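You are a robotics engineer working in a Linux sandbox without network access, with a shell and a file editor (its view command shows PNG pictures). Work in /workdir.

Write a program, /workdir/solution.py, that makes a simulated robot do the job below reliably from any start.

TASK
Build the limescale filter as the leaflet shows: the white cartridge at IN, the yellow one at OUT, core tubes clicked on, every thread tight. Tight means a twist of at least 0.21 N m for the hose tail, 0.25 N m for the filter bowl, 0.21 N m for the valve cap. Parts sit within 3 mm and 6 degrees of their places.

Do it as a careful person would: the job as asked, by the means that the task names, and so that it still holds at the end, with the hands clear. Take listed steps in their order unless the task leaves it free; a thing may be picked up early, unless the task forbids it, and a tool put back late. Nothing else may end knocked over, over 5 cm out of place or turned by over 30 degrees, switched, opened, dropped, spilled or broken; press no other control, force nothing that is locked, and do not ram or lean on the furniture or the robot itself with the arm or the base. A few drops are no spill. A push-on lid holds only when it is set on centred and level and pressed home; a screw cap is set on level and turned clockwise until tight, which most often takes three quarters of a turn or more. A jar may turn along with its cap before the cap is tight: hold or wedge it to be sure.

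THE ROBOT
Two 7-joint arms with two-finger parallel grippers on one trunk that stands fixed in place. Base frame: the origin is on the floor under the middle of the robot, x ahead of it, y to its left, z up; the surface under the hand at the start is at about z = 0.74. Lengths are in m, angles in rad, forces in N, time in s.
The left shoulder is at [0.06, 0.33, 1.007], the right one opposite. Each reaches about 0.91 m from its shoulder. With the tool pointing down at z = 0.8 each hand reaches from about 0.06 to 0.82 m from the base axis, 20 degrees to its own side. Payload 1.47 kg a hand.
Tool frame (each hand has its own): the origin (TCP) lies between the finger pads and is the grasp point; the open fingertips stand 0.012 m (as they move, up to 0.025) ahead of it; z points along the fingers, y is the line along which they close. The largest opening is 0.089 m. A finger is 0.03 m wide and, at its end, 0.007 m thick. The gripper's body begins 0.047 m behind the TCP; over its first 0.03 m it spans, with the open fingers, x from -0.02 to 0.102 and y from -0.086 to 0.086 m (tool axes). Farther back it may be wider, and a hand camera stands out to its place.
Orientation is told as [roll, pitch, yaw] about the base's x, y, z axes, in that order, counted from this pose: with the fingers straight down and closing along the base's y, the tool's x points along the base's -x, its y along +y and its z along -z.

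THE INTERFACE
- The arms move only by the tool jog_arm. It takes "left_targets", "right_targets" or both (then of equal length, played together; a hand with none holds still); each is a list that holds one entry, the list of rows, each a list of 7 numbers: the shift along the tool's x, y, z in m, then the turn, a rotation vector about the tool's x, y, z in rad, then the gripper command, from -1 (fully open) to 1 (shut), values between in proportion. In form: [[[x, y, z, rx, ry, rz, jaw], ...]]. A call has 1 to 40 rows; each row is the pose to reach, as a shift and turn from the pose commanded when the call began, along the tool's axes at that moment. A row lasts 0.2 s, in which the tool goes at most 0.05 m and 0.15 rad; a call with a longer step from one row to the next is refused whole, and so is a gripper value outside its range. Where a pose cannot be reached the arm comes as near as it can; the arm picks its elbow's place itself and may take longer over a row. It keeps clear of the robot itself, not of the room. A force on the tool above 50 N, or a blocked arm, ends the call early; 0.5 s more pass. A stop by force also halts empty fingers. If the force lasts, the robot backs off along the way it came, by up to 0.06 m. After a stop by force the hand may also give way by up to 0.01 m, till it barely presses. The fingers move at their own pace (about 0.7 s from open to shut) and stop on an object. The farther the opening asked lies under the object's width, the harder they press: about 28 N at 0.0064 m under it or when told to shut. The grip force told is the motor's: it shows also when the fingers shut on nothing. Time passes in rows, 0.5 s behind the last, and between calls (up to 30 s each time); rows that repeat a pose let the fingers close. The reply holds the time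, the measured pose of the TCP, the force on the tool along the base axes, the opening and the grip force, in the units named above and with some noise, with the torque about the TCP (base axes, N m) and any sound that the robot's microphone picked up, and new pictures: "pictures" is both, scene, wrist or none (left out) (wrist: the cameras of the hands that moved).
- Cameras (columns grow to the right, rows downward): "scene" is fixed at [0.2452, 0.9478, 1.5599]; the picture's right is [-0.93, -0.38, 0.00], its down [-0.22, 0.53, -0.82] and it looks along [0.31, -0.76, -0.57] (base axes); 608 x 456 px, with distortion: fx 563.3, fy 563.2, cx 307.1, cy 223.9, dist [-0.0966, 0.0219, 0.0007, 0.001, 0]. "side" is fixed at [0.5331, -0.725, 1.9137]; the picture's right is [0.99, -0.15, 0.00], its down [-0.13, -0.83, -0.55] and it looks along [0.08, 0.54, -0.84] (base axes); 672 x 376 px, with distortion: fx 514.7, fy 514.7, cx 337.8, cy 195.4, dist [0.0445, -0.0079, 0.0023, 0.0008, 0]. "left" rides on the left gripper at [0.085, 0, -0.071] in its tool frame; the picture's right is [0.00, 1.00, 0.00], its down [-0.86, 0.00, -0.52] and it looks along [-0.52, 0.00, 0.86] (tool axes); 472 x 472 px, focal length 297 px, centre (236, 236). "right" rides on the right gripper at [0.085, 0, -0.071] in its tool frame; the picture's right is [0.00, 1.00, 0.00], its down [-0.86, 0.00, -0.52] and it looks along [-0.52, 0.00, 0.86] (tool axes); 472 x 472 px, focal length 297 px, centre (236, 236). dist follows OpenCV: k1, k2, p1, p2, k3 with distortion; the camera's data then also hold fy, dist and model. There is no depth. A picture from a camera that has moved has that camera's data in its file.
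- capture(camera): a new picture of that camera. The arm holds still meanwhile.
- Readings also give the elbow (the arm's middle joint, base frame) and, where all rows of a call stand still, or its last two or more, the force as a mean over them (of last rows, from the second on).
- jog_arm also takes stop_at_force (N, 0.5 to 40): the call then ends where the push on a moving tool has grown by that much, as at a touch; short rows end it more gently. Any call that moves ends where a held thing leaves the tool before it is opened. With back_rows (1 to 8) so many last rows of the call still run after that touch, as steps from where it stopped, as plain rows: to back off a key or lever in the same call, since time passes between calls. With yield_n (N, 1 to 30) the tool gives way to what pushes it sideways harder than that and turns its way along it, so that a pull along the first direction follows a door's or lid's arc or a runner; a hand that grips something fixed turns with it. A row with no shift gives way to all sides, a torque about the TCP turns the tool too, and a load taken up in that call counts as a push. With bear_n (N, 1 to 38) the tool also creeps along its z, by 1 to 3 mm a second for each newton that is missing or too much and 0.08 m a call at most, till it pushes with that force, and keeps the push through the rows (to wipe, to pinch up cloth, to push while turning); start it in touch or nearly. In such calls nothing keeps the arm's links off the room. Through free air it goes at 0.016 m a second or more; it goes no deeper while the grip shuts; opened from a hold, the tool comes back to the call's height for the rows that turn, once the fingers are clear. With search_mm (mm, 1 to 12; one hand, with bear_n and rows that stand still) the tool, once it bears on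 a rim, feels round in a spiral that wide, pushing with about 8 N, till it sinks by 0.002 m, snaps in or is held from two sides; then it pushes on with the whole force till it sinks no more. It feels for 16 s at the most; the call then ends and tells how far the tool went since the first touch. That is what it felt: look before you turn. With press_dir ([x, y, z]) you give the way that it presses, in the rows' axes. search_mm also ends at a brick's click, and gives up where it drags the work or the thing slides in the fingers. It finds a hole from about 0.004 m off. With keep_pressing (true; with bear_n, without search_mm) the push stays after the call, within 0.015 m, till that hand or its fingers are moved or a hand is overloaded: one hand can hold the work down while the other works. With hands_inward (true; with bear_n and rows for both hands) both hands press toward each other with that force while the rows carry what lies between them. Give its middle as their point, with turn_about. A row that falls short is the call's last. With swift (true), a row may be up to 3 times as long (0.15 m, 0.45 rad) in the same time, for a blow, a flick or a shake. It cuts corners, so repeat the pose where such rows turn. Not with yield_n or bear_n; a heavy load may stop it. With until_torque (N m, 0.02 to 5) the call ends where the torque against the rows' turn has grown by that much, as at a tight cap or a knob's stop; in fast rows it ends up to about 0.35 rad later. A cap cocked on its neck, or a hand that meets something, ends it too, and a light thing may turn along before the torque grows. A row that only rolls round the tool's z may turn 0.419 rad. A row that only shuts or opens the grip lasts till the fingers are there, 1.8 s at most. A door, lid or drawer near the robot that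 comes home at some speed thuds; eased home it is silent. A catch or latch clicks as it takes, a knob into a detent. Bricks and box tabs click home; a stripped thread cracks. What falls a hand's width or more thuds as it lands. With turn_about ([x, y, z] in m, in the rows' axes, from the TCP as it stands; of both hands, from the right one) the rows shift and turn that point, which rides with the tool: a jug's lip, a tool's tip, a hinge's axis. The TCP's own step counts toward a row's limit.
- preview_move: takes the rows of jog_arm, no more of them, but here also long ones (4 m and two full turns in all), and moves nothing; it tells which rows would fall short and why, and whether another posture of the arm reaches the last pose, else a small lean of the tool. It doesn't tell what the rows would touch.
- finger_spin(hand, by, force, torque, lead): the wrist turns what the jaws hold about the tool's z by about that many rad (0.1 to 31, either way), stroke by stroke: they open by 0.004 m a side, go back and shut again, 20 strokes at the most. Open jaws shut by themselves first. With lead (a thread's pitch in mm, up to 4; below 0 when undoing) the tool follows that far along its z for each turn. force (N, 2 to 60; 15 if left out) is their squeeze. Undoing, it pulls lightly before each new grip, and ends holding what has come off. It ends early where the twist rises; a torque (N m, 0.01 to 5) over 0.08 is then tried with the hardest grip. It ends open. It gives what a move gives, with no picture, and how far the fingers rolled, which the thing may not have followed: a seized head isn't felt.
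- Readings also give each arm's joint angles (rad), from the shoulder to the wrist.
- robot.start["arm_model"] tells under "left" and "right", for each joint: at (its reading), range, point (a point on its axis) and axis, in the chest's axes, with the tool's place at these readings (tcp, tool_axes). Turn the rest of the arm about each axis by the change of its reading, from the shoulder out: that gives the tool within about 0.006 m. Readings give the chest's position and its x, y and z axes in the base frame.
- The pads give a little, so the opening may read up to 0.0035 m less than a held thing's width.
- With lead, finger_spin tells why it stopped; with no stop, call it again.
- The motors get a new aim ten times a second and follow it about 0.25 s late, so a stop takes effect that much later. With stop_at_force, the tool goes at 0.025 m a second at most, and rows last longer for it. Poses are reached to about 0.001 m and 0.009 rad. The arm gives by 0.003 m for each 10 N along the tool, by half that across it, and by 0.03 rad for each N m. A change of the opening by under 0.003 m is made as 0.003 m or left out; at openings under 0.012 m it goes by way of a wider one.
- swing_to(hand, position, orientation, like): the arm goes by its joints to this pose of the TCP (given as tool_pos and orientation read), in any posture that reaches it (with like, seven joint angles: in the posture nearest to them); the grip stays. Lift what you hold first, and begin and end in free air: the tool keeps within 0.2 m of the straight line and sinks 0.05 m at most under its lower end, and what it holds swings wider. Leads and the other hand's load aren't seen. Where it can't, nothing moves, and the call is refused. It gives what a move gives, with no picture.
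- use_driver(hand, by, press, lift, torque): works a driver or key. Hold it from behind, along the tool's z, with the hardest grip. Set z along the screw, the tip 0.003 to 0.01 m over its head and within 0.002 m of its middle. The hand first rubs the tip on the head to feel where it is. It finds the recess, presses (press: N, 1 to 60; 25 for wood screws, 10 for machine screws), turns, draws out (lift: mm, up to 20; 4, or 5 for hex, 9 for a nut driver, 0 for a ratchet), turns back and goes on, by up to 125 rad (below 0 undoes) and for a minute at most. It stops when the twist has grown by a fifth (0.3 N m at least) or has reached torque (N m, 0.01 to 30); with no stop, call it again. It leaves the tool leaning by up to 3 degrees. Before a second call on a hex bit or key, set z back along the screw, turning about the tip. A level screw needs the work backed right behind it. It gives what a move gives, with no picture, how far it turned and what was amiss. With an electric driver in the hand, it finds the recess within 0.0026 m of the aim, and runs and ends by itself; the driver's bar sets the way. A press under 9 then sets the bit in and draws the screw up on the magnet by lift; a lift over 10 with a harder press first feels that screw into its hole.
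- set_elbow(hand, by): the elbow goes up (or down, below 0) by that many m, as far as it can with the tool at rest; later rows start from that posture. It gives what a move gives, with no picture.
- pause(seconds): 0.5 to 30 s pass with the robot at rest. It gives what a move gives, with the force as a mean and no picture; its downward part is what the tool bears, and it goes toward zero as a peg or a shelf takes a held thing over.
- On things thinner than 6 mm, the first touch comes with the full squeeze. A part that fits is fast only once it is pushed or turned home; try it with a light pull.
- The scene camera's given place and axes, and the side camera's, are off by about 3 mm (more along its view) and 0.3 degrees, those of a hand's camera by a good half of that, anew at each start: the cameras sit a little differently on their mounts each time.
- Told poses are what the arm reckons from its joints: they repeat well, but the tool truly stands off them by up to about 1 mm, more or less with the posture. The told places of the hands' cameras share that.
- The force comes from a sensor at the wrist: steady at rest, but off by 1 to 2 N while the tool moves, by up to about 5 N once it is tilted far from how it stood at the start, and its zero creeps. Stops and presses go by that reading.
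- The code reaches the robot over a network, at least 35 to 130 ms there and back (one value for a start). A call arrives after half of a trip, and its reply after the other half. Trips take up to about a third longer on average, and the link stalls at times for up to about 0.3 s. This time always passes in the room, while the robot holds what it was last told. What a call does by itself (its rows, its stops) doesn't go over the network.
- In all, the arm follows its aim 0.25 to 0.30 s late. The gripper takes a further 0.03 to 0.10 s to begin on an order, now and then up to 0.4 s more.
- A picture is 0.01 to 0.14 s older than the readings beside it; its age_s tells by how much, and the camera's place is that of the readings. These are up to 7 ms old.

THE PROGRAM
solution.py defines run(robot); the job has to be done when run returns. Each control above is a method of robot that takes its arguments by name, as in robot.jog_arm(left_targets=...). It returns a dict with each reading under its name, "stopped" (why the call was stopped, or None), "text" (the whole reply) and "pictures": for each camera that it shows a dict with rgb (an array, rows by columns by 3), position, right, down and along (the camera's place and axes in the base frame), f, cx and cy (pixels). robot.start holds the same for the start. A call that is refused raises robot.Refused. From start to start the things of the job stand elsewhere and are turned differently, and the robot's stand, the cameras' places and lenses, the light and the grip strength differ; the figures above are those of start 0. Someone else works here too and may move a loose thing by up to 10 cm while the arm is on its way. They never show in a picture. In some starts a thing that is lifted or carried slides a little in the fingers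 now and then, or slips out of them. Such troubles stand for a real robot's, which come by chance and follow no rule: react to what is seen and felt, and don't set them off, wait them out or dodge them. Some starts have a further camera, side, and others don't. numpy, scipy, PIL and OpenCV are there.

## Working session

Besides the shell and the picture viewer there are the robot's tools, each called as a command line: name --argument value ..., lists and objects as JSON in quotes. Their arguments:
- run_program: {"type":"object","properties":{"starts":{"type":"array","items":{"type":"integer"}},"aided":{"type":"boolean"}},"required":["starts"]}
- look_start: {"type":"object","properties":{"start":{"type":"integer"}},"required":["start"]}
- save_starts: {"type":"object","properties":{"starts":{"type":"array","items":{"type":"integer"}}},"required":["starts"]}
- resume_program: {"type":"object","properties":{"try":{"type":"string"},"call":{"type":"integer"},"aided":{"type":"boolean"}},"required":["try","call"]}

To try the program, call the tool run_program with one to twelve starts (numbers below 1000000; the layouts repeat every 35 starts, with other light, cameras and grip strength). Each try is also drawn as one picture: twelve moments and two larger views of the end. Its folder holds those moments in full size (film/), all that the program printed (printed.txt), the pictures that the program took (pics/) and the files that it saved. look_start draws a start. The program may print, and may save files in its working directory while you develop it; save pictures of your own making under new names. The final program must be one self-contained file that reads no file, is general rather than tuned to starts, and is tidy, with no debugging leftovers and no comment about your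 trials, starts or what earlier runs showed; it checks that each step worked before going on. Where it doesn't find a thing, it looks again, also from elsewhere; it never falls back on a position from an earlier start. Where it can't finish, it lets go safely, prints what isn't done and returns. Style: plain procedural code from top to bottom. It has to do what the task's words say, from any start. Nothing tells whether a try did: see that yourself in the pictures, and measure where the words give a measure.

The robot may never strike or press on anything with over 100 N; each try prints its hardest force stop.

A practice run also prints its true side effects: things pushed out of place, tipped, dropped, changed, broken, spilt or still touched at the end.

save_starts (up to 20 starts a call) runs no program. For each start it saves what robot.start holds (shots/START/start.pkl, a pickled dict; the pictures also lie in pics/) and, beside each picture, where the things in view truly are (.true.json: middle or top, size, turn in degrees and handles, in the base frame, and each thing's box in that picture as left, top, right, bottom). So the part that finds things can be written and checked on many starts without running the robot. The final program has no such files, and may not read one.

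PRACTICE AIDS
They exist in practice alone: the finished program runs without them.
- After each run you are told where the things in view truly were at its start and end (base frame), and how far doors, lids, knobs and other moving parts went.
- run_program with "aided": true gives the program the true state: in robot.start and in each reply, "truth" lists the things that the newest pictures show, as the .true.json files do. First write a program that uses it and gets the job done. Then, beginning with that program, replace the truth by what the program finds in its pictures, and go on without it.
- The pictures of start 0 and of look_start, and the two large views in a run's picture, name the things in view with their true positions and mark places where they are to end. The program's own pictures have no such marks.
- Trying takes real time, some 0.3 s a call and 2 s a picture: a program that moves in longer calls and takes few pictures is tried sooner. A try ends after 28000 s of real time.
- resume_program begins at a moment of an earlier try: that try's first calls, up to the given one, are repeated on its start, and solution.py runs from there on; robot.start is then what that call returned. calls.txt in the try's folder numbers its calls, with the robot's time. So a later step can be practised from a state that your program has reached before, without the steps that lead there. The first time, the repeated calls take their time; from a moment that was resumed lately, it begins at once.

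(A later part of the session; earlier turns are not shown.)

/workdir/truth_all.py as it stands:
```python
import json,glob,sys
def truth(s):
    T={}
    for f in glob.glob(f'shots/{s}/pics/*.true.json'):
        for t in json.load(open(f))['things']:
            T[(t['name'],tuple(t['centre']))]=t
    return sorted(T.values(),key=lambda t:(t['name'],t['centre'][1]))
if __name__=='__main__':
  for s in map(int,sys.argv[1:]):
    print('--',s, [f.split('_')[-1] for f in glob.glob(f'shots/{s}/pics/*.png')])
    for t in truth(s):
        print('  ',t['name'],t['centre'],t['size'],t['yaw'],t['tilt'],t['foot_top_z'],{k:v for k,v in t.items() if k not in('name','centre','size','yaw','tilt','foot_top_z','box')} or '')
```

View /workdir/pics/s0_scene.png

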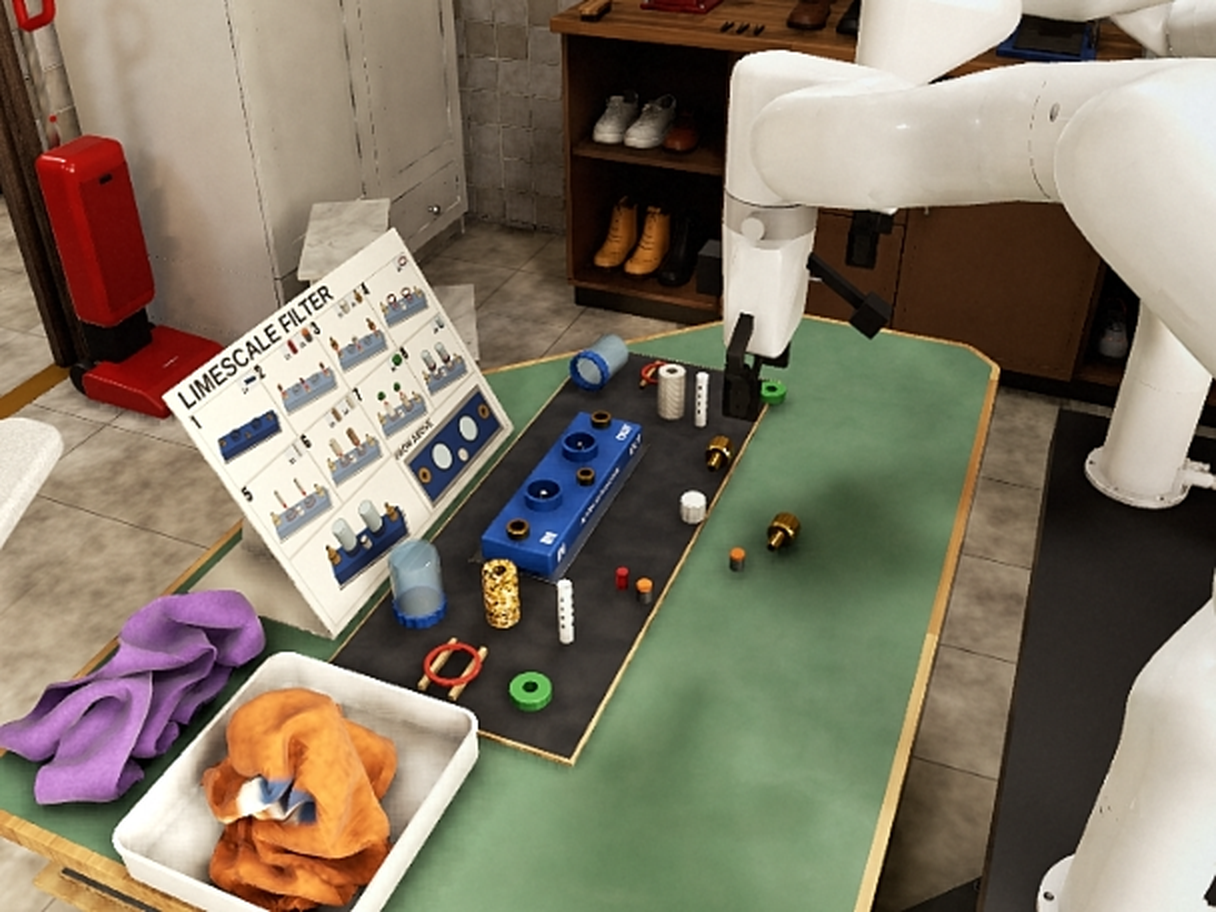

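View /workdir/pics/s0_left.png

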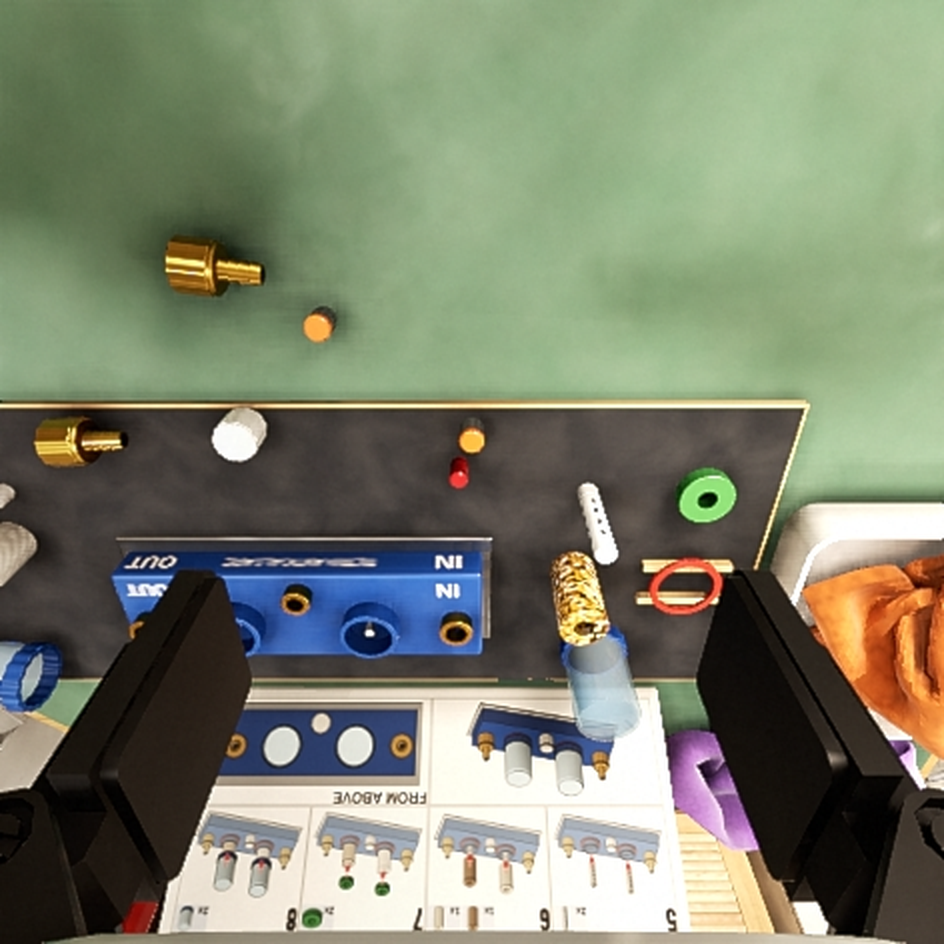

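```bash
cd /workdir; python3 - <<'E'
from truth_all import truth
import collections,glob
by=collections.defaultdict(list)
for s in range(35):
    T=truth(s)
    for t in T: by[t['name']].append((s,t))
    print(s,len(T),len(glob.glob(f'shots/{s}/pics/*.png')),end=' | ')
print()
for n,l in by.items():
    print(n)
    for s in range(35):
        print('  ',s,' ; '.join(f"{t['centre'][0]:.3f} {t['centre'][1]:.3f} {t['centre'][2]:.3f} y{t['yaw']:.0f} t{t['tilt']}" for ss,t in l if ss==s))
E
```

```text
0 16 4 | 1 16 4 | 2 16 4 | 3 16 4 | 4 16 4 | 5 16 4 | 6 16 4 | 7 16 4 | 8 16 4 | 9 16 4 | 10 16 4 | 11 16 4 | 12 16 4 | 13 16 4 | 14 16 4 | 15 16 4 | 16 16 4 | 17 16 4 | 18 16 4 | 19 16 4 | 20 16 4 | 21 16 4 | 22 16 4 | 23 16 4 | 24 16 4 | 25 16 4 | 26 16 4 | 27 16 4 | 28 16 4 | 29 16 4 | 30 16 4 | 31 16 4 | 32 16 4 | 33 16 4 | 34 16 4 | 
bowl gasket
   0 0.690 -0.318 0.757 y-90 t0 ; 0.690 0.282 0.757 y-90 t0
   1 0.640 -0.218 0.757 y-90 t0 ; 0.640 0.382 0.757 y-90 t0
   2 0.640 -0.318 0.757 y-90 t0 ; 0.640 0.282 0.757 y-90 t0
   3 0.640 -0.318 0.757 y-90 t0 ; 0.640 0.282 0.757 y-90 t0
   4 0.690 -0.268 0.757 y-90 t0 ; 0.690 0.332 0.757 y-90 t0
   5 0.640 -0.218 0.757 y-90 t0 ; 0.640 0.382 0.757 y-90 t0
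   6 0.640 -0.168 0.757 y-90 t0 ; 0.640 0.432 0.757 y-90 t0
   7 0.640 -0.268 0.757 y-90 t0 ; 0.640 0.332 0.757 y-90 t0
   8 0.690 -0.218 0.757 y-90 t0 ; 0.690 0.382 0.757 y-90 t0
   9 0.640 -0.268 0.757 y-90 t0 ; 0.640 0.332 0.757 y-90 t0
   10 0.640 -0.218 0.757 y-90 t0 ; 0.640 0.382 0.757 y-90 t0
   11 0.640 -0.218 0.757 y-90 t0 ; 0.640 0.382 0.757 y-90 t0
   12 0.690 -0.268 0.757 y-90 t0 ; 0.690 0.332 0.757 y-90 t0
   13 0.640 -0.218 0.757 y-90 t0 ; 0.640 0.382 0.757 y-90 t0
   14 0.640 -0.218 0.757 y-90 t0 ; 0.640 0.382 0.757 y-90 t0
   15 0.690 -0.218 0.757 y-90 t0 ; 0.690 0.382 0.757 y-90 t0
   16 0.640 -0.318 0.757 y-90 t0 ; 0.640 0.282 0.757 y-90 t0
   17 0.640 -0.218 0.757 y-90 t0 ; 0.640 0.382 0.757 y-90 t0
   18 0.640 -0.218 0.757 y-90 t0 ; 0.640 0.382 0.757 y-90 t0
   19 0.640 -0.168 0.757 y-90 t0 ; 0.640 0.432 0.757 y-90 t0
   20 0.640 -0.218 0.757 y-90 t0 ; 0.640 0.382 0.757 y-90 t0
   21 0.640 -0.218 0.757 y-90 t0 ; 0.640 0.382 0.757 y-90 t0
   22 0.690 -0.168 0.757 y-90 t0 ; 0.690 0.432 0.757 y-90 t0
   23 0.690 -0.168 0.757 y-90 t0 ; 0.690 0.432 0.757 y-90 t0
   24 0.690 -0.218 0.757 y-90 t0 ; 0.690 0.382 0.757 y-90 t0
   25 0.690 -0.118 0.757 y-90 t0 ; 0.690 0.482 0.757 y-90 t0
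   26 0.640 -0.218 0.757 y-90 t0 ; 0.640 0.382 0.757 y-90 t0
   27 0.690 -0.268 0.757 y-90 t0 ; 0.690 0.332 0.757 y-90 t0
   28 0.640 -0.218 0.757 y-90 t0 ; 0.640 0.382 0.757 y-90 t0
   29 0.640 -0.218 0.757 y-90 t0 ; 0.640 0.382 0.757 y-90 t0
   30 0.640 -0.218 0.757 y-90 t0 ; 0.640 0.382 0.757 y-90 t0
   31 0.690 -0.268 0.757 y-90 t0 ; 0.690 0.332 0.757 y-90 t0
   32 0.640 -0.318 0.757 y-90 t0 ; 0.640 0.282 0.757 y-90 t0
   33 0.640 -0.168 0.757 y-90 t0 ; 0.640 0.432 0.757 y-90 t0
   34 0.640 -0.318 0.757 y-90 t0 ; 0.640 0.282 0.757 y-90 t0
bypass valve
   0 0.581 0.103 0.759 y-35 t0
   1 0.490 0.159 0.759 y-164 t0
   2 0.427 -0.025 0.752 y-127 t0
   3 0.495 0.042 0.759 y-23 t0
   4 0.521 -0.056 0.746 y-87 t90
   5 0.541 0.035 0.759 y-15 t0
   6 0.494 0.121 0.759 y-109 t0
   7 0.547 0.142 0.759 y-148 t0
   8 0.489 0.202 0.752 y176 t0
   9 0.434 0.158 0.752 y-1 t0
   10 0.415 0.097 0.752 y86 t0
   11 0.495 0.171 0.759 y-110 t0
   12 0.551 0.007 0.759 y-86 t0
   13 0.504 0.117 0.759 y-72 t0
   14 0.530 -0.029 0.759 y96 t0
   15 0.461 0.080 0.752 y-8 t0
   16 0.442 -0.101 0.752 y-175 t0
   17 0.451 0.086 0.752 y-17 t0
   18 0.432 0.203 0.752 y-112 t0
   19 0.475 0.277 0.752 y-110 t0
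   20 0.453 -0.003 0.752 y64 t0
   21 0.507 0.151 0.759 y32 t0
   22 0.539 0.049 0.759 y-149 t0
   23 0.557 0.172 0.759 y138 t0
   24 0.466 0.161 0.752 y-12 t0
   25 0.500 0.206 0.752 y-146 t0
   26 0.476 0.139 0.752 y-61 t0
   27 0.517 0.079 0.752 y-82 t0
   28 0.470 0.224 0.746 y-87 t90
   29 0.497 0.174 0.759 y-78 t0
   30 0.472 -0.027 0.746 y91 t90
   31 0.548 0.094 0.759 y100 t0
   32 0.409 -0.116 0.752 y169 t0
   33 0.472 0.026 0.752 y153 t0
   34 0.413 0.050 0.752 y-28 t0
centring ring
   0 0.537 -0.334 0.753 y-35 t0 ; 0.605 0.282 0.753 y-90 t0
   1 0.510 -0.233 0.753 y9 t0 ; 0.513 0.368 0.753 y-108 t0
   2 0.502 -0.306 0.753 y153 t0 ; 0.558 0.254 0.753 y170 t0
   3 0.434 -0.326 0.746 y-35 t0 ; 0.476 0.278 0.751 y118 t14
   4 0.546 -0.294 0.753 y81 t0 ; 0.526 0.300 0.751 y143 t14
   5 0.558 -0.259 0.753 y31 t0 ; 0.525 0.361 0.753 y-55 t0
   6 0.506 -0.217 0.753 y92 t0 ; 0.483 0.406 0.753 y0 t20
   7 0.551 -0.341 0.750 y124 t13 ; 0.550 0.303 0.753 y77 t0
   8 0.545 -0.226 0.753 y135 t0 ; 0.490 0.358 0.746 y-111 t0
   9 0.550 -0.382 0.746 y-36 t0 ; 0.506 0.334 0.753 y167 t0
   10 0.471 -0.260 0.750 y-46 t12 ; 0.476 0.380 0.751 y81 t15
   11 0.435 -0.208 0.746 y-172 t0 ; 0.411 0.365 0.746 y28 t0
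   12 0.533 -0.319 0.753 y41 t21 ; 0.613 0.303 0.753 y-156 t0
   13 0.506 -0.189 0.753 y-40 t0 ; 0.541 0.353 0.753 y-27 t0
   14 0.519 -0.245 0.753 y164 t0 ; 0.441 0.375 0.746 y-166 t0
   15 0.617 -0.290 0.750 y39 t13 ; 0.578 0.375 0.753 y-2 t0
   16 0.424 -0.310 0.746 y-23 t0 ; 0.502 0.260 0.753 y53 t0
   17 0.529 -0.233 0.753 y-33 t0 ; 0.500 0.357 0.753 y72 t0
   18 0.496 -0.253 0.753 y161 t0 ; 0.469 0.362 0.750 y-5 t11
   19 0.569 -0.232 0.752 y115 t18 ; 0.417 0.433 0.746 y139 t0
   20 0.439 -0.216 0.746 y-53 t0 ; 0.476 0.360 0.751 y-49 t15
   21 0.533 -0.284 0.751 y25 t17 ; 0.497 0.350 0.753 y73 t0
   22 0.557 -0.235 0.751 y140 t17 ; 0.595 0.404 0.753 y-64 t0
   23 0.429 -0.154 0.746 y3 t0 ; 0.529 0.432 0.751 y96 t17
   24 0.592 -0.256 0.753 y147 t0 ; 0.473 0.372 0.746 y-137 t0
   25 0.471 -0.127 0.746 y2 t0 ; 0.606 0.507 0.753 y-31 t0
   26 0.523 -0.269 0.753 y94 t0 ; 0.508 0.367 0.753 y16 t0
   27 0.563 -0.280 0.753 y113 t0 ; 0.587 0.301 0.753 y41 t0
   28 0.483 -0.210 0.753 y152 t20 ; 0.549 0.364 0.753 y21 t0
   29 0.567 -0.289 0.751 y-168 t14 ; 0.537 0.355 0.753 y-117 t0
   30 0.514 -0.212 0.753 y36 t0 ; 0.560 0.416 0.753 y-177 t0
   31 0.532 -0.279 0.752 y72 t20 ; 0.614 0.353 0.753 y-112 t0
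   32 0.403 -0.397 0.746 y-160 t0 ; 0.476 0.280 0.751 y-131 t15
   33 0.438 -0.202 0.746 y-178 t0 ; 0.495 0.430 0.753 y-114 t0
   34 0.512 -0.301 0.753 y-54 t0 ; 0.565 0.268 0.753 y-6 t0
core tube
   0 0.605 -0.233 0.784 y-90 t0 ; 0.605 0.197 0.784 y-90 t0
   1 0.555 -0.133 0.784 y-90 t0 ; 0.555 0.297 0.784 y-90 t0
   2 0.555 -0.233 0.784 y-90 t0 ; 0.555 0.197 0.784 y-90 t0
   3 0.555 -0.233 0.784 y-90 t0 ; 0.555 0.197 0.784 y-90 t0
   4 0.605 -0.183 0.784 y-90 t0 ; 0.605 0.247 0.784 y-90 t0
   5 0.555 -0.133 0.784 y-90 t0 ; 0.555 0.297 0.784 y-90 t0
   6 0.555 -0.083 0.784 y-90 t0 ; 0.555 0.347 0.784 y-90 t0
   7 0.555 -0.183 0.784 y-90 t0 ; 0.555 0.247 0.784 y-90 t0
   8 0.605 -0.133 0.784 y-90 t0 ; 0.605 0.297 0.784 y-90 t0
   9 0.555 -0.183 0.784 y-90 t0 ; 0.555 0.247 0.784 y-90 t0
   10 0.555 -0.133 0.784 y-90 t0 ; 0.555 0.297 0.784 y-90 t0
   11 0.555 -0.133 0.784 y-90 t0 ; 0.555 0.297 0.784 y-90 t0
   12 0.605 -0.183 0.784 y-90 t0 ; 0.605 0.247 0.784 y-90 t0
   13 0.555 -0.133 0.784 y-90 t0 ; 0.555 0.297 0.784 y-90 t0
   14 0.555 -0.133 0.784 y-90 t0 ; 0.555 0.297 0.784 y-90 t0
   15 0.605 -0.133 0.784 y-90 t0 ; 0.605 0.297 0.784 y-90 t0
   16 0.555 -0.233 0.784 y-90 t0 ; 0.555 0.197 0.784 y-90 t0
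   17 0.555 -0.133 0.784 y-90 t0 ; 0.555 0.297 0.784 y-90 t0
   18 0.555 -0.133 0.784 y-90 t0 ; 0.555 0.297 0.784 y-90 t0
   19 0.555 -0.083 0.784 y-90 t0 ; 0.555 0.347 0.784 y-90 t0
   20 0.555 -0.133 0.784 y-90 t0 ; 0.555 0.297 0.784 y-90 t0
   21 0.555 -0.133 0.784 y-90 t0 ; 0.555 0.297 0.784 y-90 t0
   22 0.605 -0.083 0.784 y-90 t0 ; 0.605 0.347 0.784 y-90 t0
   23 0.605 -0.083 0.784 y-90 t0 ; 0.605 0.347 0.784 y-90 t0
   24 0.605 -0.133 0.784 y-90 t0 ; 0.605 0.297 0.784 y-90 t0
   25 0.605 -0.033 0.784 y-90 t0 ; 0.605 0.397 0.784 y-90 t0
   26 0.555 -0.133 0.784 y-90 t0 ; 0.555 0.297 0.784 y-90 t0
   27 0.605 -0.183 0.784 y-90 t0 ; 0.605 0.247 0.784 y-90 t0
   28 0.555 -0.133 0.784 y-90 t0 ; 0.555 0.297 0.784 y-90 t0
   29 0.555 -0.133 0.784 y-90 t0 ; 0.555 0.297 0.784 y-90 t0
   30 0.555 -0.133 0.784 y-90 t0 ; 0.555 0.297 0.784 y-90 t0
   31 0.605 -0.183 0.784 y-90 t0 ; 0.605 0.247 0.784 y-90 t0
   32 0.555 -0.233 0.784 y-90 t0 ; 0.555 0.197 0.784 y-90 t0
   33 0.555 -0.083 0.784 y-90 t0 ; 0.555 0.347 0.784 y-90 t0
   34 0.555 -0.233 0.784 y-90 t0 ; 0.555 0.197 0.784 y-90 t0
crystal cartridge
   0 0.680 0.192 0.779 y-90 t0
   1 0.646 0.289 0.779 y-177 t0
   2 0.630 0.192 0.779 y-90 t0
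   3 0.634 0.169 0.779 y-113 t0
   4 0.703 0.267 0.779 y71 t0
   5 0.636 0.308 0.779 y151 t0
   6 0.645 0.327 0.779 y-137 t0
   7 0.630 0.242 0.779 y-90 t0
   8 0.694 0.288 0.779 y147 t0
   9 0.649 0.242 0.779 y-3 t0
   10 0.636 0.307 0.779 y42 t0
   11 0.647 0.318 0.779 y0 t0
   12 0.683 0.216 0.779 y-4 t0
   13 0.636 0.313 0.779 y-87 t0
   14 0.641 0.269 0.779 y30 t0
   15 0.680 0.292 0.779 y-90 t0
   16 0.630 0.192 0.779 y-90 t0
   17 0.630 0.292 0.779 y-90 t0
   18 0.604 0.299 0.779 y36 t0
   19 0.630 0.342 0.779 y-90 t0
   20 0.606 0.283 0.779 y-45 t0
   21 0.602 0.307 0.779 y7 t0
   22 0.664 0.368 0.779 y106 t0
   23 0.680 0.342 0.779 y-90 t0
   24 0.662 0.284 0.779 y44 t0
   25 0.653 0.395 0.779 y104 t0
   26 0.630 0.292 0.779 y-90 t0
   27 0.699 0.217 0.779 y-10 t0
   28 0.648 0.293 0.779 y-75 t0
   29 0.630 0.292 0.779 y-90 t0
   30 0.653 0.294 0.779 y105 t0
   31 0.681 0.226 0.779 y-6 t0
   32 0.600 0.210 0.779 y-101 t0
   33 0.604 0.320 0.779 y148 t0
   34 0.607 0.165 0.779 y-50 t0
filter bowl
   0 0.771 -0.293 0.774 y-97 t91 ; 0.765 0.217 0.786 y-90 t0
   1 0.724 -0.225 0.774 y148 t91 ; 0.715 0.317 0.786 y-90 t0
   2 0.778 -0.284 0.771 y45 t98 ; 0.715 0.217 0.786 y-90 t0
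   3 0.776 -0.243 0.771 y49 t84 ; 0.715 0.217 0.786 y-90 t0
   4 0.796 -0.217 0.773 y-99 t92 ; 0.765 0.267 0.786 y-90 t0
   5 0.725 -0.174 0.774 y-104 t91 ; 0.717 0.278 0.774 y-170 t91
   6 0.719 -0.118 0.774 y-169 t91 ; 0.715 0.367 0.786 y-90 t0
   7 0.719 -0.326 0.772 y-8 t90 ; 0.715 0.267 0.786 y-90 t0
   8 0.798 -0.151 0.774 y73 t91 ; 0.775 0.299 0.774 y133 t91
   9 0.688 -0.196 0.774 y-94 t91 ; 0.726 0.255 0.774 y-77 t91
   10 0.774 -0.229 0.772 y18 t83 ; 0.715 0.317 0.786 y-90 t0
   11 0.727 -0.263 0.774 y-165 t91 ; 0.711 0.273 0.774 y93 t91
   12 0.797 -0.237 0.774 y130 t91 ; 0.765 0.267 0.786 y-90 t0
   13 0.715 -0.251 0.774 y14 t91 ; 0.716 0.289 0.774 y135 t91
   14 0.725 -0.145 0.774 y140 t91 ; 0.715 0.317 0.786 y-90 t0
   15 0.544 -0.128 0.774 y-87 t91 ; 0.765 0.317 0.786 y-90 t0
   16 0.763 -0.332 0.772 y79 t90 ; 0.715 0.217 0.786 y-90 t0
   17 0.780 -0.226 0.771 y-34 t98 ; 0.723 0.308 0.774 y113 t91
   18 0.742 -0.120 0.774 y60 t91 ; 0.715 0.317 0.786 y-90 t0
   19 0.753 -0.081 0.772 y133 t90 ; 0.715 0.367 0.786 y-90 t0
   20 0.753 -0.226 0.774 y-102 t91 ; 0.715 0.317 0.786 y-90 t0
   21 0.741 -0.130 0.774 y93 t91 ; 0.715 0.317 0.786 y-90 t0
   22 0.782 -0.077 0.774 y-129 t91 ; 0.765 0.367 0.786 y-90 t0
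   23 0.827 -0.087 0.772 y11 t84 ; 0.749 0.350 0.774 y-10 t91
   24 0.791 -0.164 0.774 y-142 t91 ; 0.765 0.317 0.786 y-90 t0
   25 0.771 -0.093 0.774 y-135 t91 ; 0.774 0.405 0.774 y-105 t91
   26 0.746 -0.213 0.773 y-67 t93 ; 0.715 0.317 0.786 y-90 t0
   27 0.826 -0.243 0.772 y-4 t83 ; 0.765 0.267 0.786 y-90 t0
   28 0.775 -0.173 0.772 y34 t83 ; 0.729 0.314 0.774 y-90 t91
   29 0.728 -0.198 0.774 y-133 t91 ; 0.691 0.297 0.774 y89 t91
   30 0.777 -0.156 0.771 y82 t99 ; 0.715 0.317 0.786 y-90 t0
   31 0.774 -0.284 0.774 y-173 t91 ; 0.760 0.251 0.774 y171 t91
   32 0.503 -0.231 0.772 y-81 t90 ; 0.715 0.217 0.786 y-90 t0
   33 0.737 -0.079 0.774 y38 t91 ; 0.715 0.367 0.786 y-90 t0
   34 0.752 -0.285 0.774 y-54 t92 ; 0.715 0.217 0.786 y-90 t0
filter head
   0 0.701 -0.018 0.772 y-90 t0
   1 0.687 0.087 0.772 y-91 t0
   2 0.651 -0.018 0.772 y-90 t0
   3 0.651 -0.018 0.772 y-90 t0
   4 0.701 0.032 0.772 y-90 t0
   5 0.663 0.071 0.772 y-95 t0
   6 0.651 0.132 0.772 y-90 t0
   7 0.651 0.032 0.772 y-90 t0
   8 0.701 0.082 0.772 y-90 t0
   9 0.651 0.032 0.772 y-90 t0
   10 0.651 0.082 0.772 y-90 t0
   11 0.651 0.082 0.772 y-90 t0
   12 0.701 0.032 0.772 y-90 t0
   13 0.651 0.082 0.772 y-90 t0
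   14 0.651 0.082 0.772 y-90 t0
   15 0.701 0.082 0.772 y-90 t0
   16 0.651 -0.018 0.772 y-90 t0
   17 0.651 0.082 0.772 y-90 t0
   18 0.651 0.082 0.772 y-90 t0
   19 0.651 0.132 0.772 y-90 t0
   20 0.651 0.082 0.772 y-90 t0
   21 0.639 0.111 0.772 y84 t0
   22 0.701 0.132 0.772 y-90 t0
   23 0.701 0.132 0.772 y-90 t0
   24 0.736 0.079 0.772 y90 t0
   25 0.727 0.183 0.772 y-78 t0
   26 0.651 0.082 0.772 y-90 t0
   27 0.701 0.032 0.772 y-90 t0
   28 0.651 0.082 0.772 y-90 t0
   29 0.651 0.082 0.772 y-90 t0
   30 0.679 0.085 0.772 y-86 t0
   31 0.701 0.032 0.772 y-90 t0
   32 0.663 0.001 0.772 y92 t0
   33 0.651 0.132 0.772 y-90 t0
   34 0.651 -0.018 0.772 y-90 t0
hose tail
   0 0.554 -0.146 0.763 y91 t90 ; 0.444 -0.035 0.756 y83 t90
   1 0.511 -0.071 0.763 y-150 t90 ; 0.396 0.118 0.756 y170 t90
   2 0.491 -0.240 0.763 y-145 t90 ; 0.540 0.122 0.771 y-90 t0
   3 0.519 -0.132 0.763 y25 t90 ; 0.497 0.081 0.762 y-12 t110
   4 0.529 -0.102 0.755 y-100 t90 ; 0.591 0.108 0.763 y14 t90
   5 0.425 -0.070 0.755 y53 t110 ; 0.434 0.217 0.756 y36 t90
   6 0.514 -0.094 0.763 y-57 t90 ; 0.450 0.123 0.756 y79 t90
   7 0.506 -0.202 0.763 y-127 t90 ; 0.502 0.145 0.763 y7 t90
   8 0.562 -0.047 0.763 y-39 t90 ; 0.590 0.222 0.771 y-90 t0
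   9 0.507 -0.169 0.763 y42 t90 ; 0.475 -0.014 0.756 y17 t90
   10 0.441 -0.060 0.755 y171 t110 ; 0.536 0.101 0.763 y175 t90
   11 0.509 -0.102 0.763 y-14 t90 ; 0.542 0.047 0.763 y173 t90
   12 0.554 -0.104 0.762 y36 t110 ; 0.445 0.024 0.756 y20 t90
   13 0.506 -0.085 0.763 y87 t90 ; 0.377 0.165 0.756 y-179 t90
   14 0.724 -0.233 0.763 y4 t90 ; 0.419 0.033 0.756 y4 t90
   15 0.764 -0.260 0.763 y-1 t90 ; 0.543 0.095 0.763 y-135 t90
   16 0.497 -0.200 0.762 y-89 t110 ; 0.429 0.121 0.756 y1 t90
   17 0.459 -0.055 0.754 y-160 t109 ; 0.485 0.162 0.763 y179 t90
   18 0.445 -0.063 0.755 y-120 t110 ; 0.420 0.081 0.756 y101 t90
   19 0.508 -0.076 0.763 y-72 t90 ; 0.400 0.101 0.756 y72 t90
   20 0.509 -0.089 0.763 y139 t90 ; 0.508 0.216 0.763 y40 t90
   21 0.517 -0.068 0.763 y-97 t90 ; 0.467 0.001 0.756 y-89 t90
   22 0.787 -0.195 0.763 y163 t90 ; 0.563 0.261 0.763 y-97 t90
   23 0.650 -0.096 0.763 y87 t90 ; 0.463 0.171 0.755 y-121 t110
   24 0.590 -0.058 0.771 y-90 t0 ; 0.562 0.211 0.763 y-177 t90
   25 0.528 -0.038 0.756 y-30 t90 ; 0.589 0.154 0.763 y-87 t90
   26 0.443 -0.099 0.755 y-87 t110 ; 0.540 0.222 0.771 y-90 t0
   27 0.543 -0.113 0.763 y-158 t90 ; 0.575 -0.004 0.763 y-80 t90
   28 0.497 -0.050 0.763 y157 t90 ; 0.413 0.171 0.756 y-111 t90
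   29 0.494 -0.099 0.763 y-86 t90 ; 0.537 0.198 0.763 y135 t90
   30 0.549 -0.079 0.763 y21 t90 ; 0.503 0.220 0.763 y35 t90
   31 0.796 -0.198 0.763 y-168 t90 ; 0.466 0.125 0.755 y46 t110
   32 0.526 -0.159 0.763 y21 t90 ; 0.546 0.051 0.763 y53 t90
   33 0.719 -0.225 0.763 y114 t90 ; 0.418 0.239 0.756 y81 t90
   34 0.462 -0.207 0.755 y152 t110 ; 0.553 0.122 0.763 y-67 t90
mesh strainer
   0 0.478 0.018 0.751 y45 t0 ; 0.552 0.112 0.758 y85 t0
   1 0.489 -0.010 0.758 y32 t0 ; 0.384 0.034 0.751 y77 t0
   2 0.407 0.017 0.751 y126 t0 ; 0.519 0.079 0.758 y77 t0
   3 0.531 -0.006 0.758 y91 t0 ; 0.541 0.093 0.758 y4 t0
   4 0.428 0.053 0.751 y41 t0 ; 0.496 0.102 0.751 y-73 t0
   5 0.492 0.017 0.758 y114 t0 ; 0.496 0.055 0.758 y-113 t0
   6 0.517 0.023 0.758 y92 t0 ; 0.416 0.052 0.751 y-44 t0
   7 0.504 -0.005 0.758 y-118 t0 ; 0.547 0.175 0.758 y-113 t0
   8 0.541 0.104 0.758 y-29 t0 ; 0.541 0.171 0.758 y-80 t0
   9 0.415 0.036 0.751 y80 t0 ; 0.528 0.133 0.758 y127 t0
   10 0.492 -0.011 0.758 y138 t0 ; 0.466 0.143 0.748 y-90 t90
   11 0.510 -0.029 0.758 y17 t0 ; 0.498 0.040 0.758 y152 t0
   12 0.599 0.003 0.758 y-15 t0 ; 0.519 0.076 0.748 y-89 t90
   13 0.526 0.161 0.758 y-44 t0 ; 0.497 0.220 0.758 y162 t0
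   14 0.522 0.187 0.758 y-145 t0 ; 0.440 0.219 0.751 y131 t0
   15 0.591 0.108 0.758 y97 t0 ; 0.545 0.171 0.758 y-92 t0
   16 0.466 0.014 0.748 y91 t90 ; 0.425 0.040 0.751 y-65 t0
   17 0.408 0.075 0.751 y-160 t0 ; 0.544 0.101 0.758 y-150 t0
   18 0.424 0.029 0.751 y1 t0 ; 0.416 0.143 0.751 y112 t0
   19 0.459 0.075 0.751 y91 t0 ; 0.504 0.185 0.758 y127 t0
   20 0.540 0.093 0.758 y54 t0 ; 0.433 0.144 0.751 y86 t0
   21 0.410 0.036 0.751 y-55 t0 ; 0.428 0.098 0.751 y-144 t0
   22 0.583 0.043 0.758 y-67 t0 ; 0.518 0.150 0.748 y87 t90
   23 0.461 0.047 0.751 y-34 t0 ; 0.544 0.132 0.758 y-134 t0
   24 0.547 -0.021 0.758 y-138 t0 ; 0.561 0.147 0.758 y-117 t0
   25 0.546 0.140 0.758 y117 t0 ; 0.497 0.173 0.751 y-84 t0
   26 0.384 0.075 0.751 y-9 t0 ; 0.397 0.126 0.751 y-105 t0
   27 0.482 0.004 0.751 y157 t0 ; 0.520 0.008 0.751 y-1 t0
   28 0.511 0.040 0.758 y159 t0 ; 0.419 0.046 0.751 y95 t0
   29 0.420 0.069 0.751 y35 t0 ; 0.428 0.124 0.751 y-31 t0
   30 0.547 0.031 0.758 y32 t0 ; 0.413 0.115 0.751 y157 t0
   31 0.546 -0.058 0.758 y30 t0 ; 0.582 0.003 0.758 y38 t0
   32 0.424 0.062 0.751 y110 t0 ; 0.477 0.106 0.751 y-36 t0
   33 0.434 0.051 0.751 y34 t0 ; 0.541 0.181 0.758 y30 t0
   34 0.418 -0.056 0.751 y-61 t0 ; 0.550 0.010 0.758 y-149 t0
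string cartridge
   0 0.650 -0.245 0.779 y117 t0
   1 0.704 -0.137 0.779 y-2 t0
   2 0.633 -0.250 0.779 y141 t0
   3 0.612 -0.242 0.779 y-178 t0
   4 0.657 -0.183 0.779 y-124 t0
   5 0.630 -0.128 0.779 y-90 t0
   6 0.630 -0.078 0.779 y-90 t0
   7 0.630 -0.178 0.779 y-90 t0
   8 0.693 -0.144 0.779 y-18 t0
   9 0.630 -0.178 0.779 y-90 t0
   10 0.727 -0.145 0.779 y1 t0
   11 0.620 -0.149 0.779 y128 t0
   12 0.680 -0.178 0.779 y-90 t0
   13 0.630 -0.128 0.779 y-90 t0
   14 0.625 -0.147 0.779 y-179 t0
   15 0.781 -0.170 0.779 y180 t0
   16 0.702 -0.249 0.779 y66 t0
   17 0.702 -0.219 0.779 y-4 t0
   18 0.640 -0.130 0.779 y-104 t0
   19 0.630 -0.078 0.779 y-90 t0
   20 0.630 -0.128 0.779 y-90 t0
   21 0.670 -0.139 0.779 y122 t0
   22 0.680 -0.078 0.779 y-90 t0
   23 0.755 -0.174 0.779 y113 t0
   24 0.657 -0.130 0.779 y-131 t0
   25 0.680 -0.028 0.779 y-90 t0
   26 0.613 -0.127 0.779 y125 t0
   27 0.645 -0.198 0.779 y85 t0
   28 0.646 -0.151 0.779 y-67 t0
   29 0.612 -0.126 0.779 y25 t0
   30 0.615 -0.141 0.779 y178 t0
   31 0.720 -0.172 0.779 y4 t0
   32 0.610 -0.243 0.779 y-91 t0
   33 0.630 -0.078 0.779 y-90 t0
   34 0.630 -0.228 0.779 y-90 t0
```

```bash
cd /workdir; python3 - <<'E'
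from PIL import Image,ImageDraw
for k in range(3):
    M=Image.new('RGB',(472*4,472*3))
    for i in range(12):
        s=k*12+i
        if s>=35: break
        im=Image.open(f'shots/{s}/pics/000_left.png').convert('RGB'); ImageDraw.Draw(im).text((5,5),str(s),fill='red')
        M.paste(im,((i%4)*472,(i//4)*472))
    M.save(f'pics/mont_left{k}.png')
M=Image.new('RGB',(608*3,456*3))
for i,s in enumerate([1,3,5,10,15,21,24,25,32]):
    im=Image.open(f'shots/{s}/pics/000_scene.png').convert('RGB'); ImageDraw.Draw(im).text((5,5),str(s),fill='red')
    M.paste(im.resize((608,456)),((i%3)*608,(i//3)*456))
M.save('pics/mont_scene.png')
import pickle,numpy as np
for s in range(35):
    d=pickle.load(open(f'shots/{s}/start.pkl','rb'))
    print(s,d['left_tool_pos'],d['right_tool_pos'],d['left_orientation'],d['chest position'],d['pictures']['left']['f'],d['pictures']['right']['f'],d['pictures']['left']['rgb'].shape,d['pictures']['scene']['position'],d['pictures']['scene']['rgb'].shape,list(d['pictures']))
E
```

```text
0 [0.4487, 0.1129, 1.0453] [0.4129, -0.2097, 1.0527] [0.0, 0.0, 0.0] [0.0001, -0.0, 1.0071] 297.4 297.4 (472, 472, 3) [0.2452 0.9478 1.5599] (456, 608, 3) ['scene', 'right', 'left', 'side']
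1 [0.4181, 0.1982, 1.0275] [0.4274, -0.1784, 1.0493] [0.0, 0.002, 0.0] [0.0, 0.0001, 1.0068] 297.4 297.4 (472, 472, 3) [0.7166 0.7138 1.5281] (456, 608, 3) ['scene', 'right', 'left', 'side']
2 [0.385, 0.0711, 1.0977] [0.412, -0.2113, 1.0957] [0.0, 0.0, 0.0] [0.0, 0.0001, 1.007] 297.4 297.4 (472, 472, 3) [ 0.3174 -0.7377  1.4786] (456, 608, 3) ['scene', 'right', 'left', 'side']
3 [0.442, 0.1381, 1.0402] [0.4186, -0.1975, 1.0401] [0.0, 0.0, 0.0] [-0.0001, -0.0001, 1.007] 297.4 297.4 (472, 472, 3) [ 0.9942 -0.4381  1.5364] (456, 608, 3) ['scene', 'right', 'left', 'side']
4 [0.3724, 0.1201, 1.0817] [0.436, -0.2437, 1.0986] [0.002, 0.0, 0.0] [0.0001, 0.0001, 1.007] 297.4 297.4 (472, 472, 3) [0.3478 0.7418 1.3634] (456, 608, 3) ['scene', 'right', 'left', 'side']
5 [0.4258, 0.1813, 1.0743] [0.3618, -0.1484, 1.0815] [0.0, 0.0, 0.0] [-0.0, 0.0001, 1.0069] 297.4 297.4 (472, 472, 3) [0.1351 0.9029 1.6891] (456, 608, 3) ['scene', 'right', 'left', 'side']
6 [0.4186, 0.1974, 1.0171] [0.3706, -0.1266, 1.081] [0.0, 0.0, 0.0] [0.0001, -0.0001, 1.0071] 297.4 297.4 (472, 472, 3) [0.2579 0.792  1.382 ] (456, 608, 3) ['scene', 'right', 'left', 'side']
7 [0.363, 0.1466, 1.0911] [0.6064, -0.2788, 1.0023] [0.0, 0.002, -0.002] [0.0001, 0.0, 1.007] 297.4 297.4 (472, 472, 3) [0.2394 0.6747 1.4342] (456, 608, 3) ['scene', 'right', 'left', 'side']
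8 [0.4369, 0.153, 1.0286] [0.4243, -0.1852, 1.0468] [0.0, 0.0, 0.0] [-0.0, 0.0001, 1.0069] 297.4 297.4 (472, 472, 3) [0.2305 0.7529 1.9067] (456, 608, 3) ['scene', 'right', 'left', 'side']
9 [0.4358, 0.1563, 1.0276] [0.4098, -0.2148, 1.0873] [0.0, -0.001, 0.0] [0.0001, 0.0001, 1.007] 297.4 297.4 (472, 472, 3) [0.331  0.7355 1.378 ] (456, 608, 3) ['scene', 'right', 'left', 'side']
10 [0.4369, 0.153, 1.0043] [0.4096, -0.2156, 1.0231] [-0.002, -0.002, 0.0] [0.0, -0.0001, 1.007] 297.4 297.4 (472, 472, 3) [0.4098 0.8284 1.454 ] (456, 608, 3) ['scene', 'right', 'left', 'side']
11 [0.3715, 0.1243, 1.0796] [0.4634, -0.1915, 1.0015] [0.0, 0.0, 0.0] [0.0001, 0.0, 1.007] 297.4 297.4 (472, 472, 3) [0.149  1.0999 1.5356] (456, 608, 3) ['scene', 'right', 'left', 'side']
12 [0.3607, 0.1523, 1.097] [0.4269, -0.1816, 1.0526] [-0.001, 0.0, 0.0] [0.0, -0.0, 1.0071] 297.4 297.4 (472, 472, 3) [0.4126 0.5431 1.5958] (456, 608, 3) ['scene', 'right', 'left', 'side']
13 [0.353, 0.1694, 1.1017] [0.3717, -0.1234, 1.0783] [0.0, 0.0, 0.0] [-0.0, -0.0001, 1.007] 297.4 297.4 (472, 472, 3) [0.235  0.8677 1.8432] (456, 608, 3) ['scene', 'right', 'left', 'side']
14 [0.4772, 0.2461, 1.0145] [0.4082, -0.2171, 1.09] [-0.002, 0.002, -0.003] [0.0001, 0.0, 1.0068] 297.4 297.4 (472, 472, 3) [ 0.9907 -0.3672  1.5212] (456, 608, 3) ['scene', 'right', 'left', 'side']
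15 [0.3584, 0.1574, 1.092] [0.4318, -0.1651, 1.063] [0.0, 0.0, 0.001] [0.0001, 0.0001, 1.0068] 297.4 297.4 (472, 472, 3) [0.4178 0.8014 1.4058] (456, 608, 3) ['scene', 'right', 'left', 'side']
16 [0.4415, 0.1379, 1.062] [0.45, -0.3302, 1.0048] [0.0, 0.0, 0.0] [0.0, 0.0001, 1.0071] 297.4 297.4 (472, 472, 3) [0.1301 0.6812 1.3937] (456, 608, 3) ['scene', 'right', 'left', 'side']
17 [0.372, 0.1234, 1.1009] [0.4059, -0.2231, 1.0587] [0.0, 0.0, 0.0] [-0.0001, 0.0001, 1.0072] 297.4 297.4 (472, 472, 3) [0.2156 0.6463 1.6003] (456, 608, 3) ['scene', 'right', 'left', 'side']
18 [0.4119, 0.2105, 1.0572] [0.4173, -0.2013, 1.0402] [0.0, 0.0, 0.001] [-0.0002, 0.0001, 1.0069] 297.4 297.4 (472, 472, 3) [0.2767 0.7599 1.4222] (456, 608, 3) ['scene', 'right', 'left', 'side']
19 [0.348, 0.1801, 1.0991] [0.4354, -0.158, 1.0548] [0.002, 0.0, 0.0] [-0.0, -0.0, 1.0069] 297.4 297.4 (472, 472, 3) [0.2466 1.0091 1.7027] (456, 608, 3) ['scene', 'right', 'left', 'side']
20 [0.3741, 0.1158, 1.0872] [0.3676, -0.1335, 1.0742] [0.0, 0.0, 0.0] [0.0002, 0.0002, 1.0071] 297.4 297.4 (472, 472, 3) [0.1819 0.7002 1.517 ] (456, 608, 3) ['scene', 'right', 'left', 'side']
21 [0.4289, 0.1737, 1.07] [0.3731, -0.1197, 1.0893] [0.0, 0.0, 0.0] [-0.0001, 0.0, 1.0068] 297.4 297.4 (472, 472, 3) [0.2555 0.7199 1.4091] (456, 608, 3) ['scene', 'right', 'left', 'side']
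22 [0.3967, 0.2384, 1.0901] [0.4357, -0.1557, 1.0236] [0.0, 0.0, 0.0] [-0.0001, 0.0001, 1.0071] 297.4 297.4 (472, 472, 3) [0.3938 0.851  1.3649] (456, 608, 3) ['scene', 'right', 'left', 'side']
23 [0.3584, 0.1593, 1.0961] [0.4495, -0.1111, 1.0262] [0.0, -0.002, -0.002] [-0.0, -0.0, 1.007] 297.4 297.4 (472, 472, 3) [0.2511 0.694  1.4713] (456, 608, 3) ['scene', 'right', 'left', 'side']
24 [0.4241, 0.185, 1.0235] [0.4287, -0.1738, 1.0577] [0.0, 0.0, -0.002] [-0.0002, -0.0001, 1.0069] 297.4 297.4 (472, 472, 3) [0.2066 0.7442 1.3947] (456, 608, 3) ['scene', 'right', 'left', 'side']
25 [0.3818, 0.261, 1.0708] [0.3746, -0.1133, 1.0929] [0.0, 0.0, 0.0] [0.0, -0.0001, 1.0069] 297.4 297.4 (472, 472, 3) [0.2889 0.8599 1.4868] (456, 608, 3) ['scene', 'right', 'left', 'side']
26 [0.4234, 0.1864, 1.034] [0.4365, -0.1557, 1.0649] [0.0, 0.0, -0.002] [-0.0001, -0.0001, 1.0071] 297.4 297.4 (472, 472, 3) [0.3008 0.7224 1.4894] (456, 608, 3) ['scene', 'right', 'left', 'side']
27 [0.3723, 0.1186, 1.0905] [0.4205, -0.1933, 1.0376] [0.002, 0.002, -0.002] [0.0, -0.0002, 1.0071] 297.4 297.4 (472, 472, 3) [0.2286 0.5744 1.5541] (456, 608, 3) ['scene', 'right', 'left', 'side']
28 [0.3646, 0.1426, 1.1049] [0.3755, -0.1127, 1.0977] [0.0, 0.0, 0.0] [0.0001, -0.0001, 1.007] 297.4 297.4 (472, 472, 3) [0.1905 0.7239 1.4492] (456, 608, 3) ['scene', 'right', 'left', 'side']
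29 [0.4248, 0.1826, 1.0461] [0.4218, -0.1899, 1.0581] [0.0, 0.002, 0.0] [-0.0001, -0.0001, 1.0069] 297.4 297.4 (472, 472, 3) [0.3482 0.6909 1.4913] (456, 608, 3) ['scene', 'right', 'left', 'side']
30 [0.4392, 0.1459, 1.0366] [0.4077, -0.2194, 1.026] [-0.002, 0.0, 0.0] [0.0, -0.0002, 1.007] 297.4 297.4 (472, 472, 3) [0.1572 0.7773 1.3445] (456, 608, 3) ['scene', 'right', 'left', 'side']
31 [0.4358, 0.1558, 1.0415] [0.5268, -0.3052, 1.0211] [0.0, 0.0, 0.0] [-0.0001, -0.0, 1.007] 297.4 297.4 (472, 472, 3) [0.4109 0.7214 1.4918] (456, 608, 3) ['scene', 'right', 'left', 'side']
32 [0.4389, 0.1471, 1.0005] [0.429, -0.2417, 1.0773] [0.0, 0.0, 0.0] [0.0001, 0.0001, 1.007] 297.4 297.4 (472, 472, 3) [1.1493 0.1737 1.4566] (456, 608, 3) ['scene', 'right', 'left', 'side']
33 [0.422, 0.1898, 1.0542] [0.4412, -0.1393, 1.0639] [0.0, 0.0, 0.0] [0.0001, -0.0, 1.0069] 297.4 297.4 (472, 472, 3) [0.2737 0.6487 1.6159] (456, 608, 3) ['scene', 'right', 'left', 'side']
34 [0.4528, 0.0961, 1.0361] [0.4194, -0.1951, 1.0345] [0.0, 0.0, 0.0] [-0.0, -0.0001, 1.0071] 297.4 297.4 (472, 472, 3) [0.2047 1.04   1.5737] (456, 608, 3) ['scene', 'right', 'left', 'side']
```

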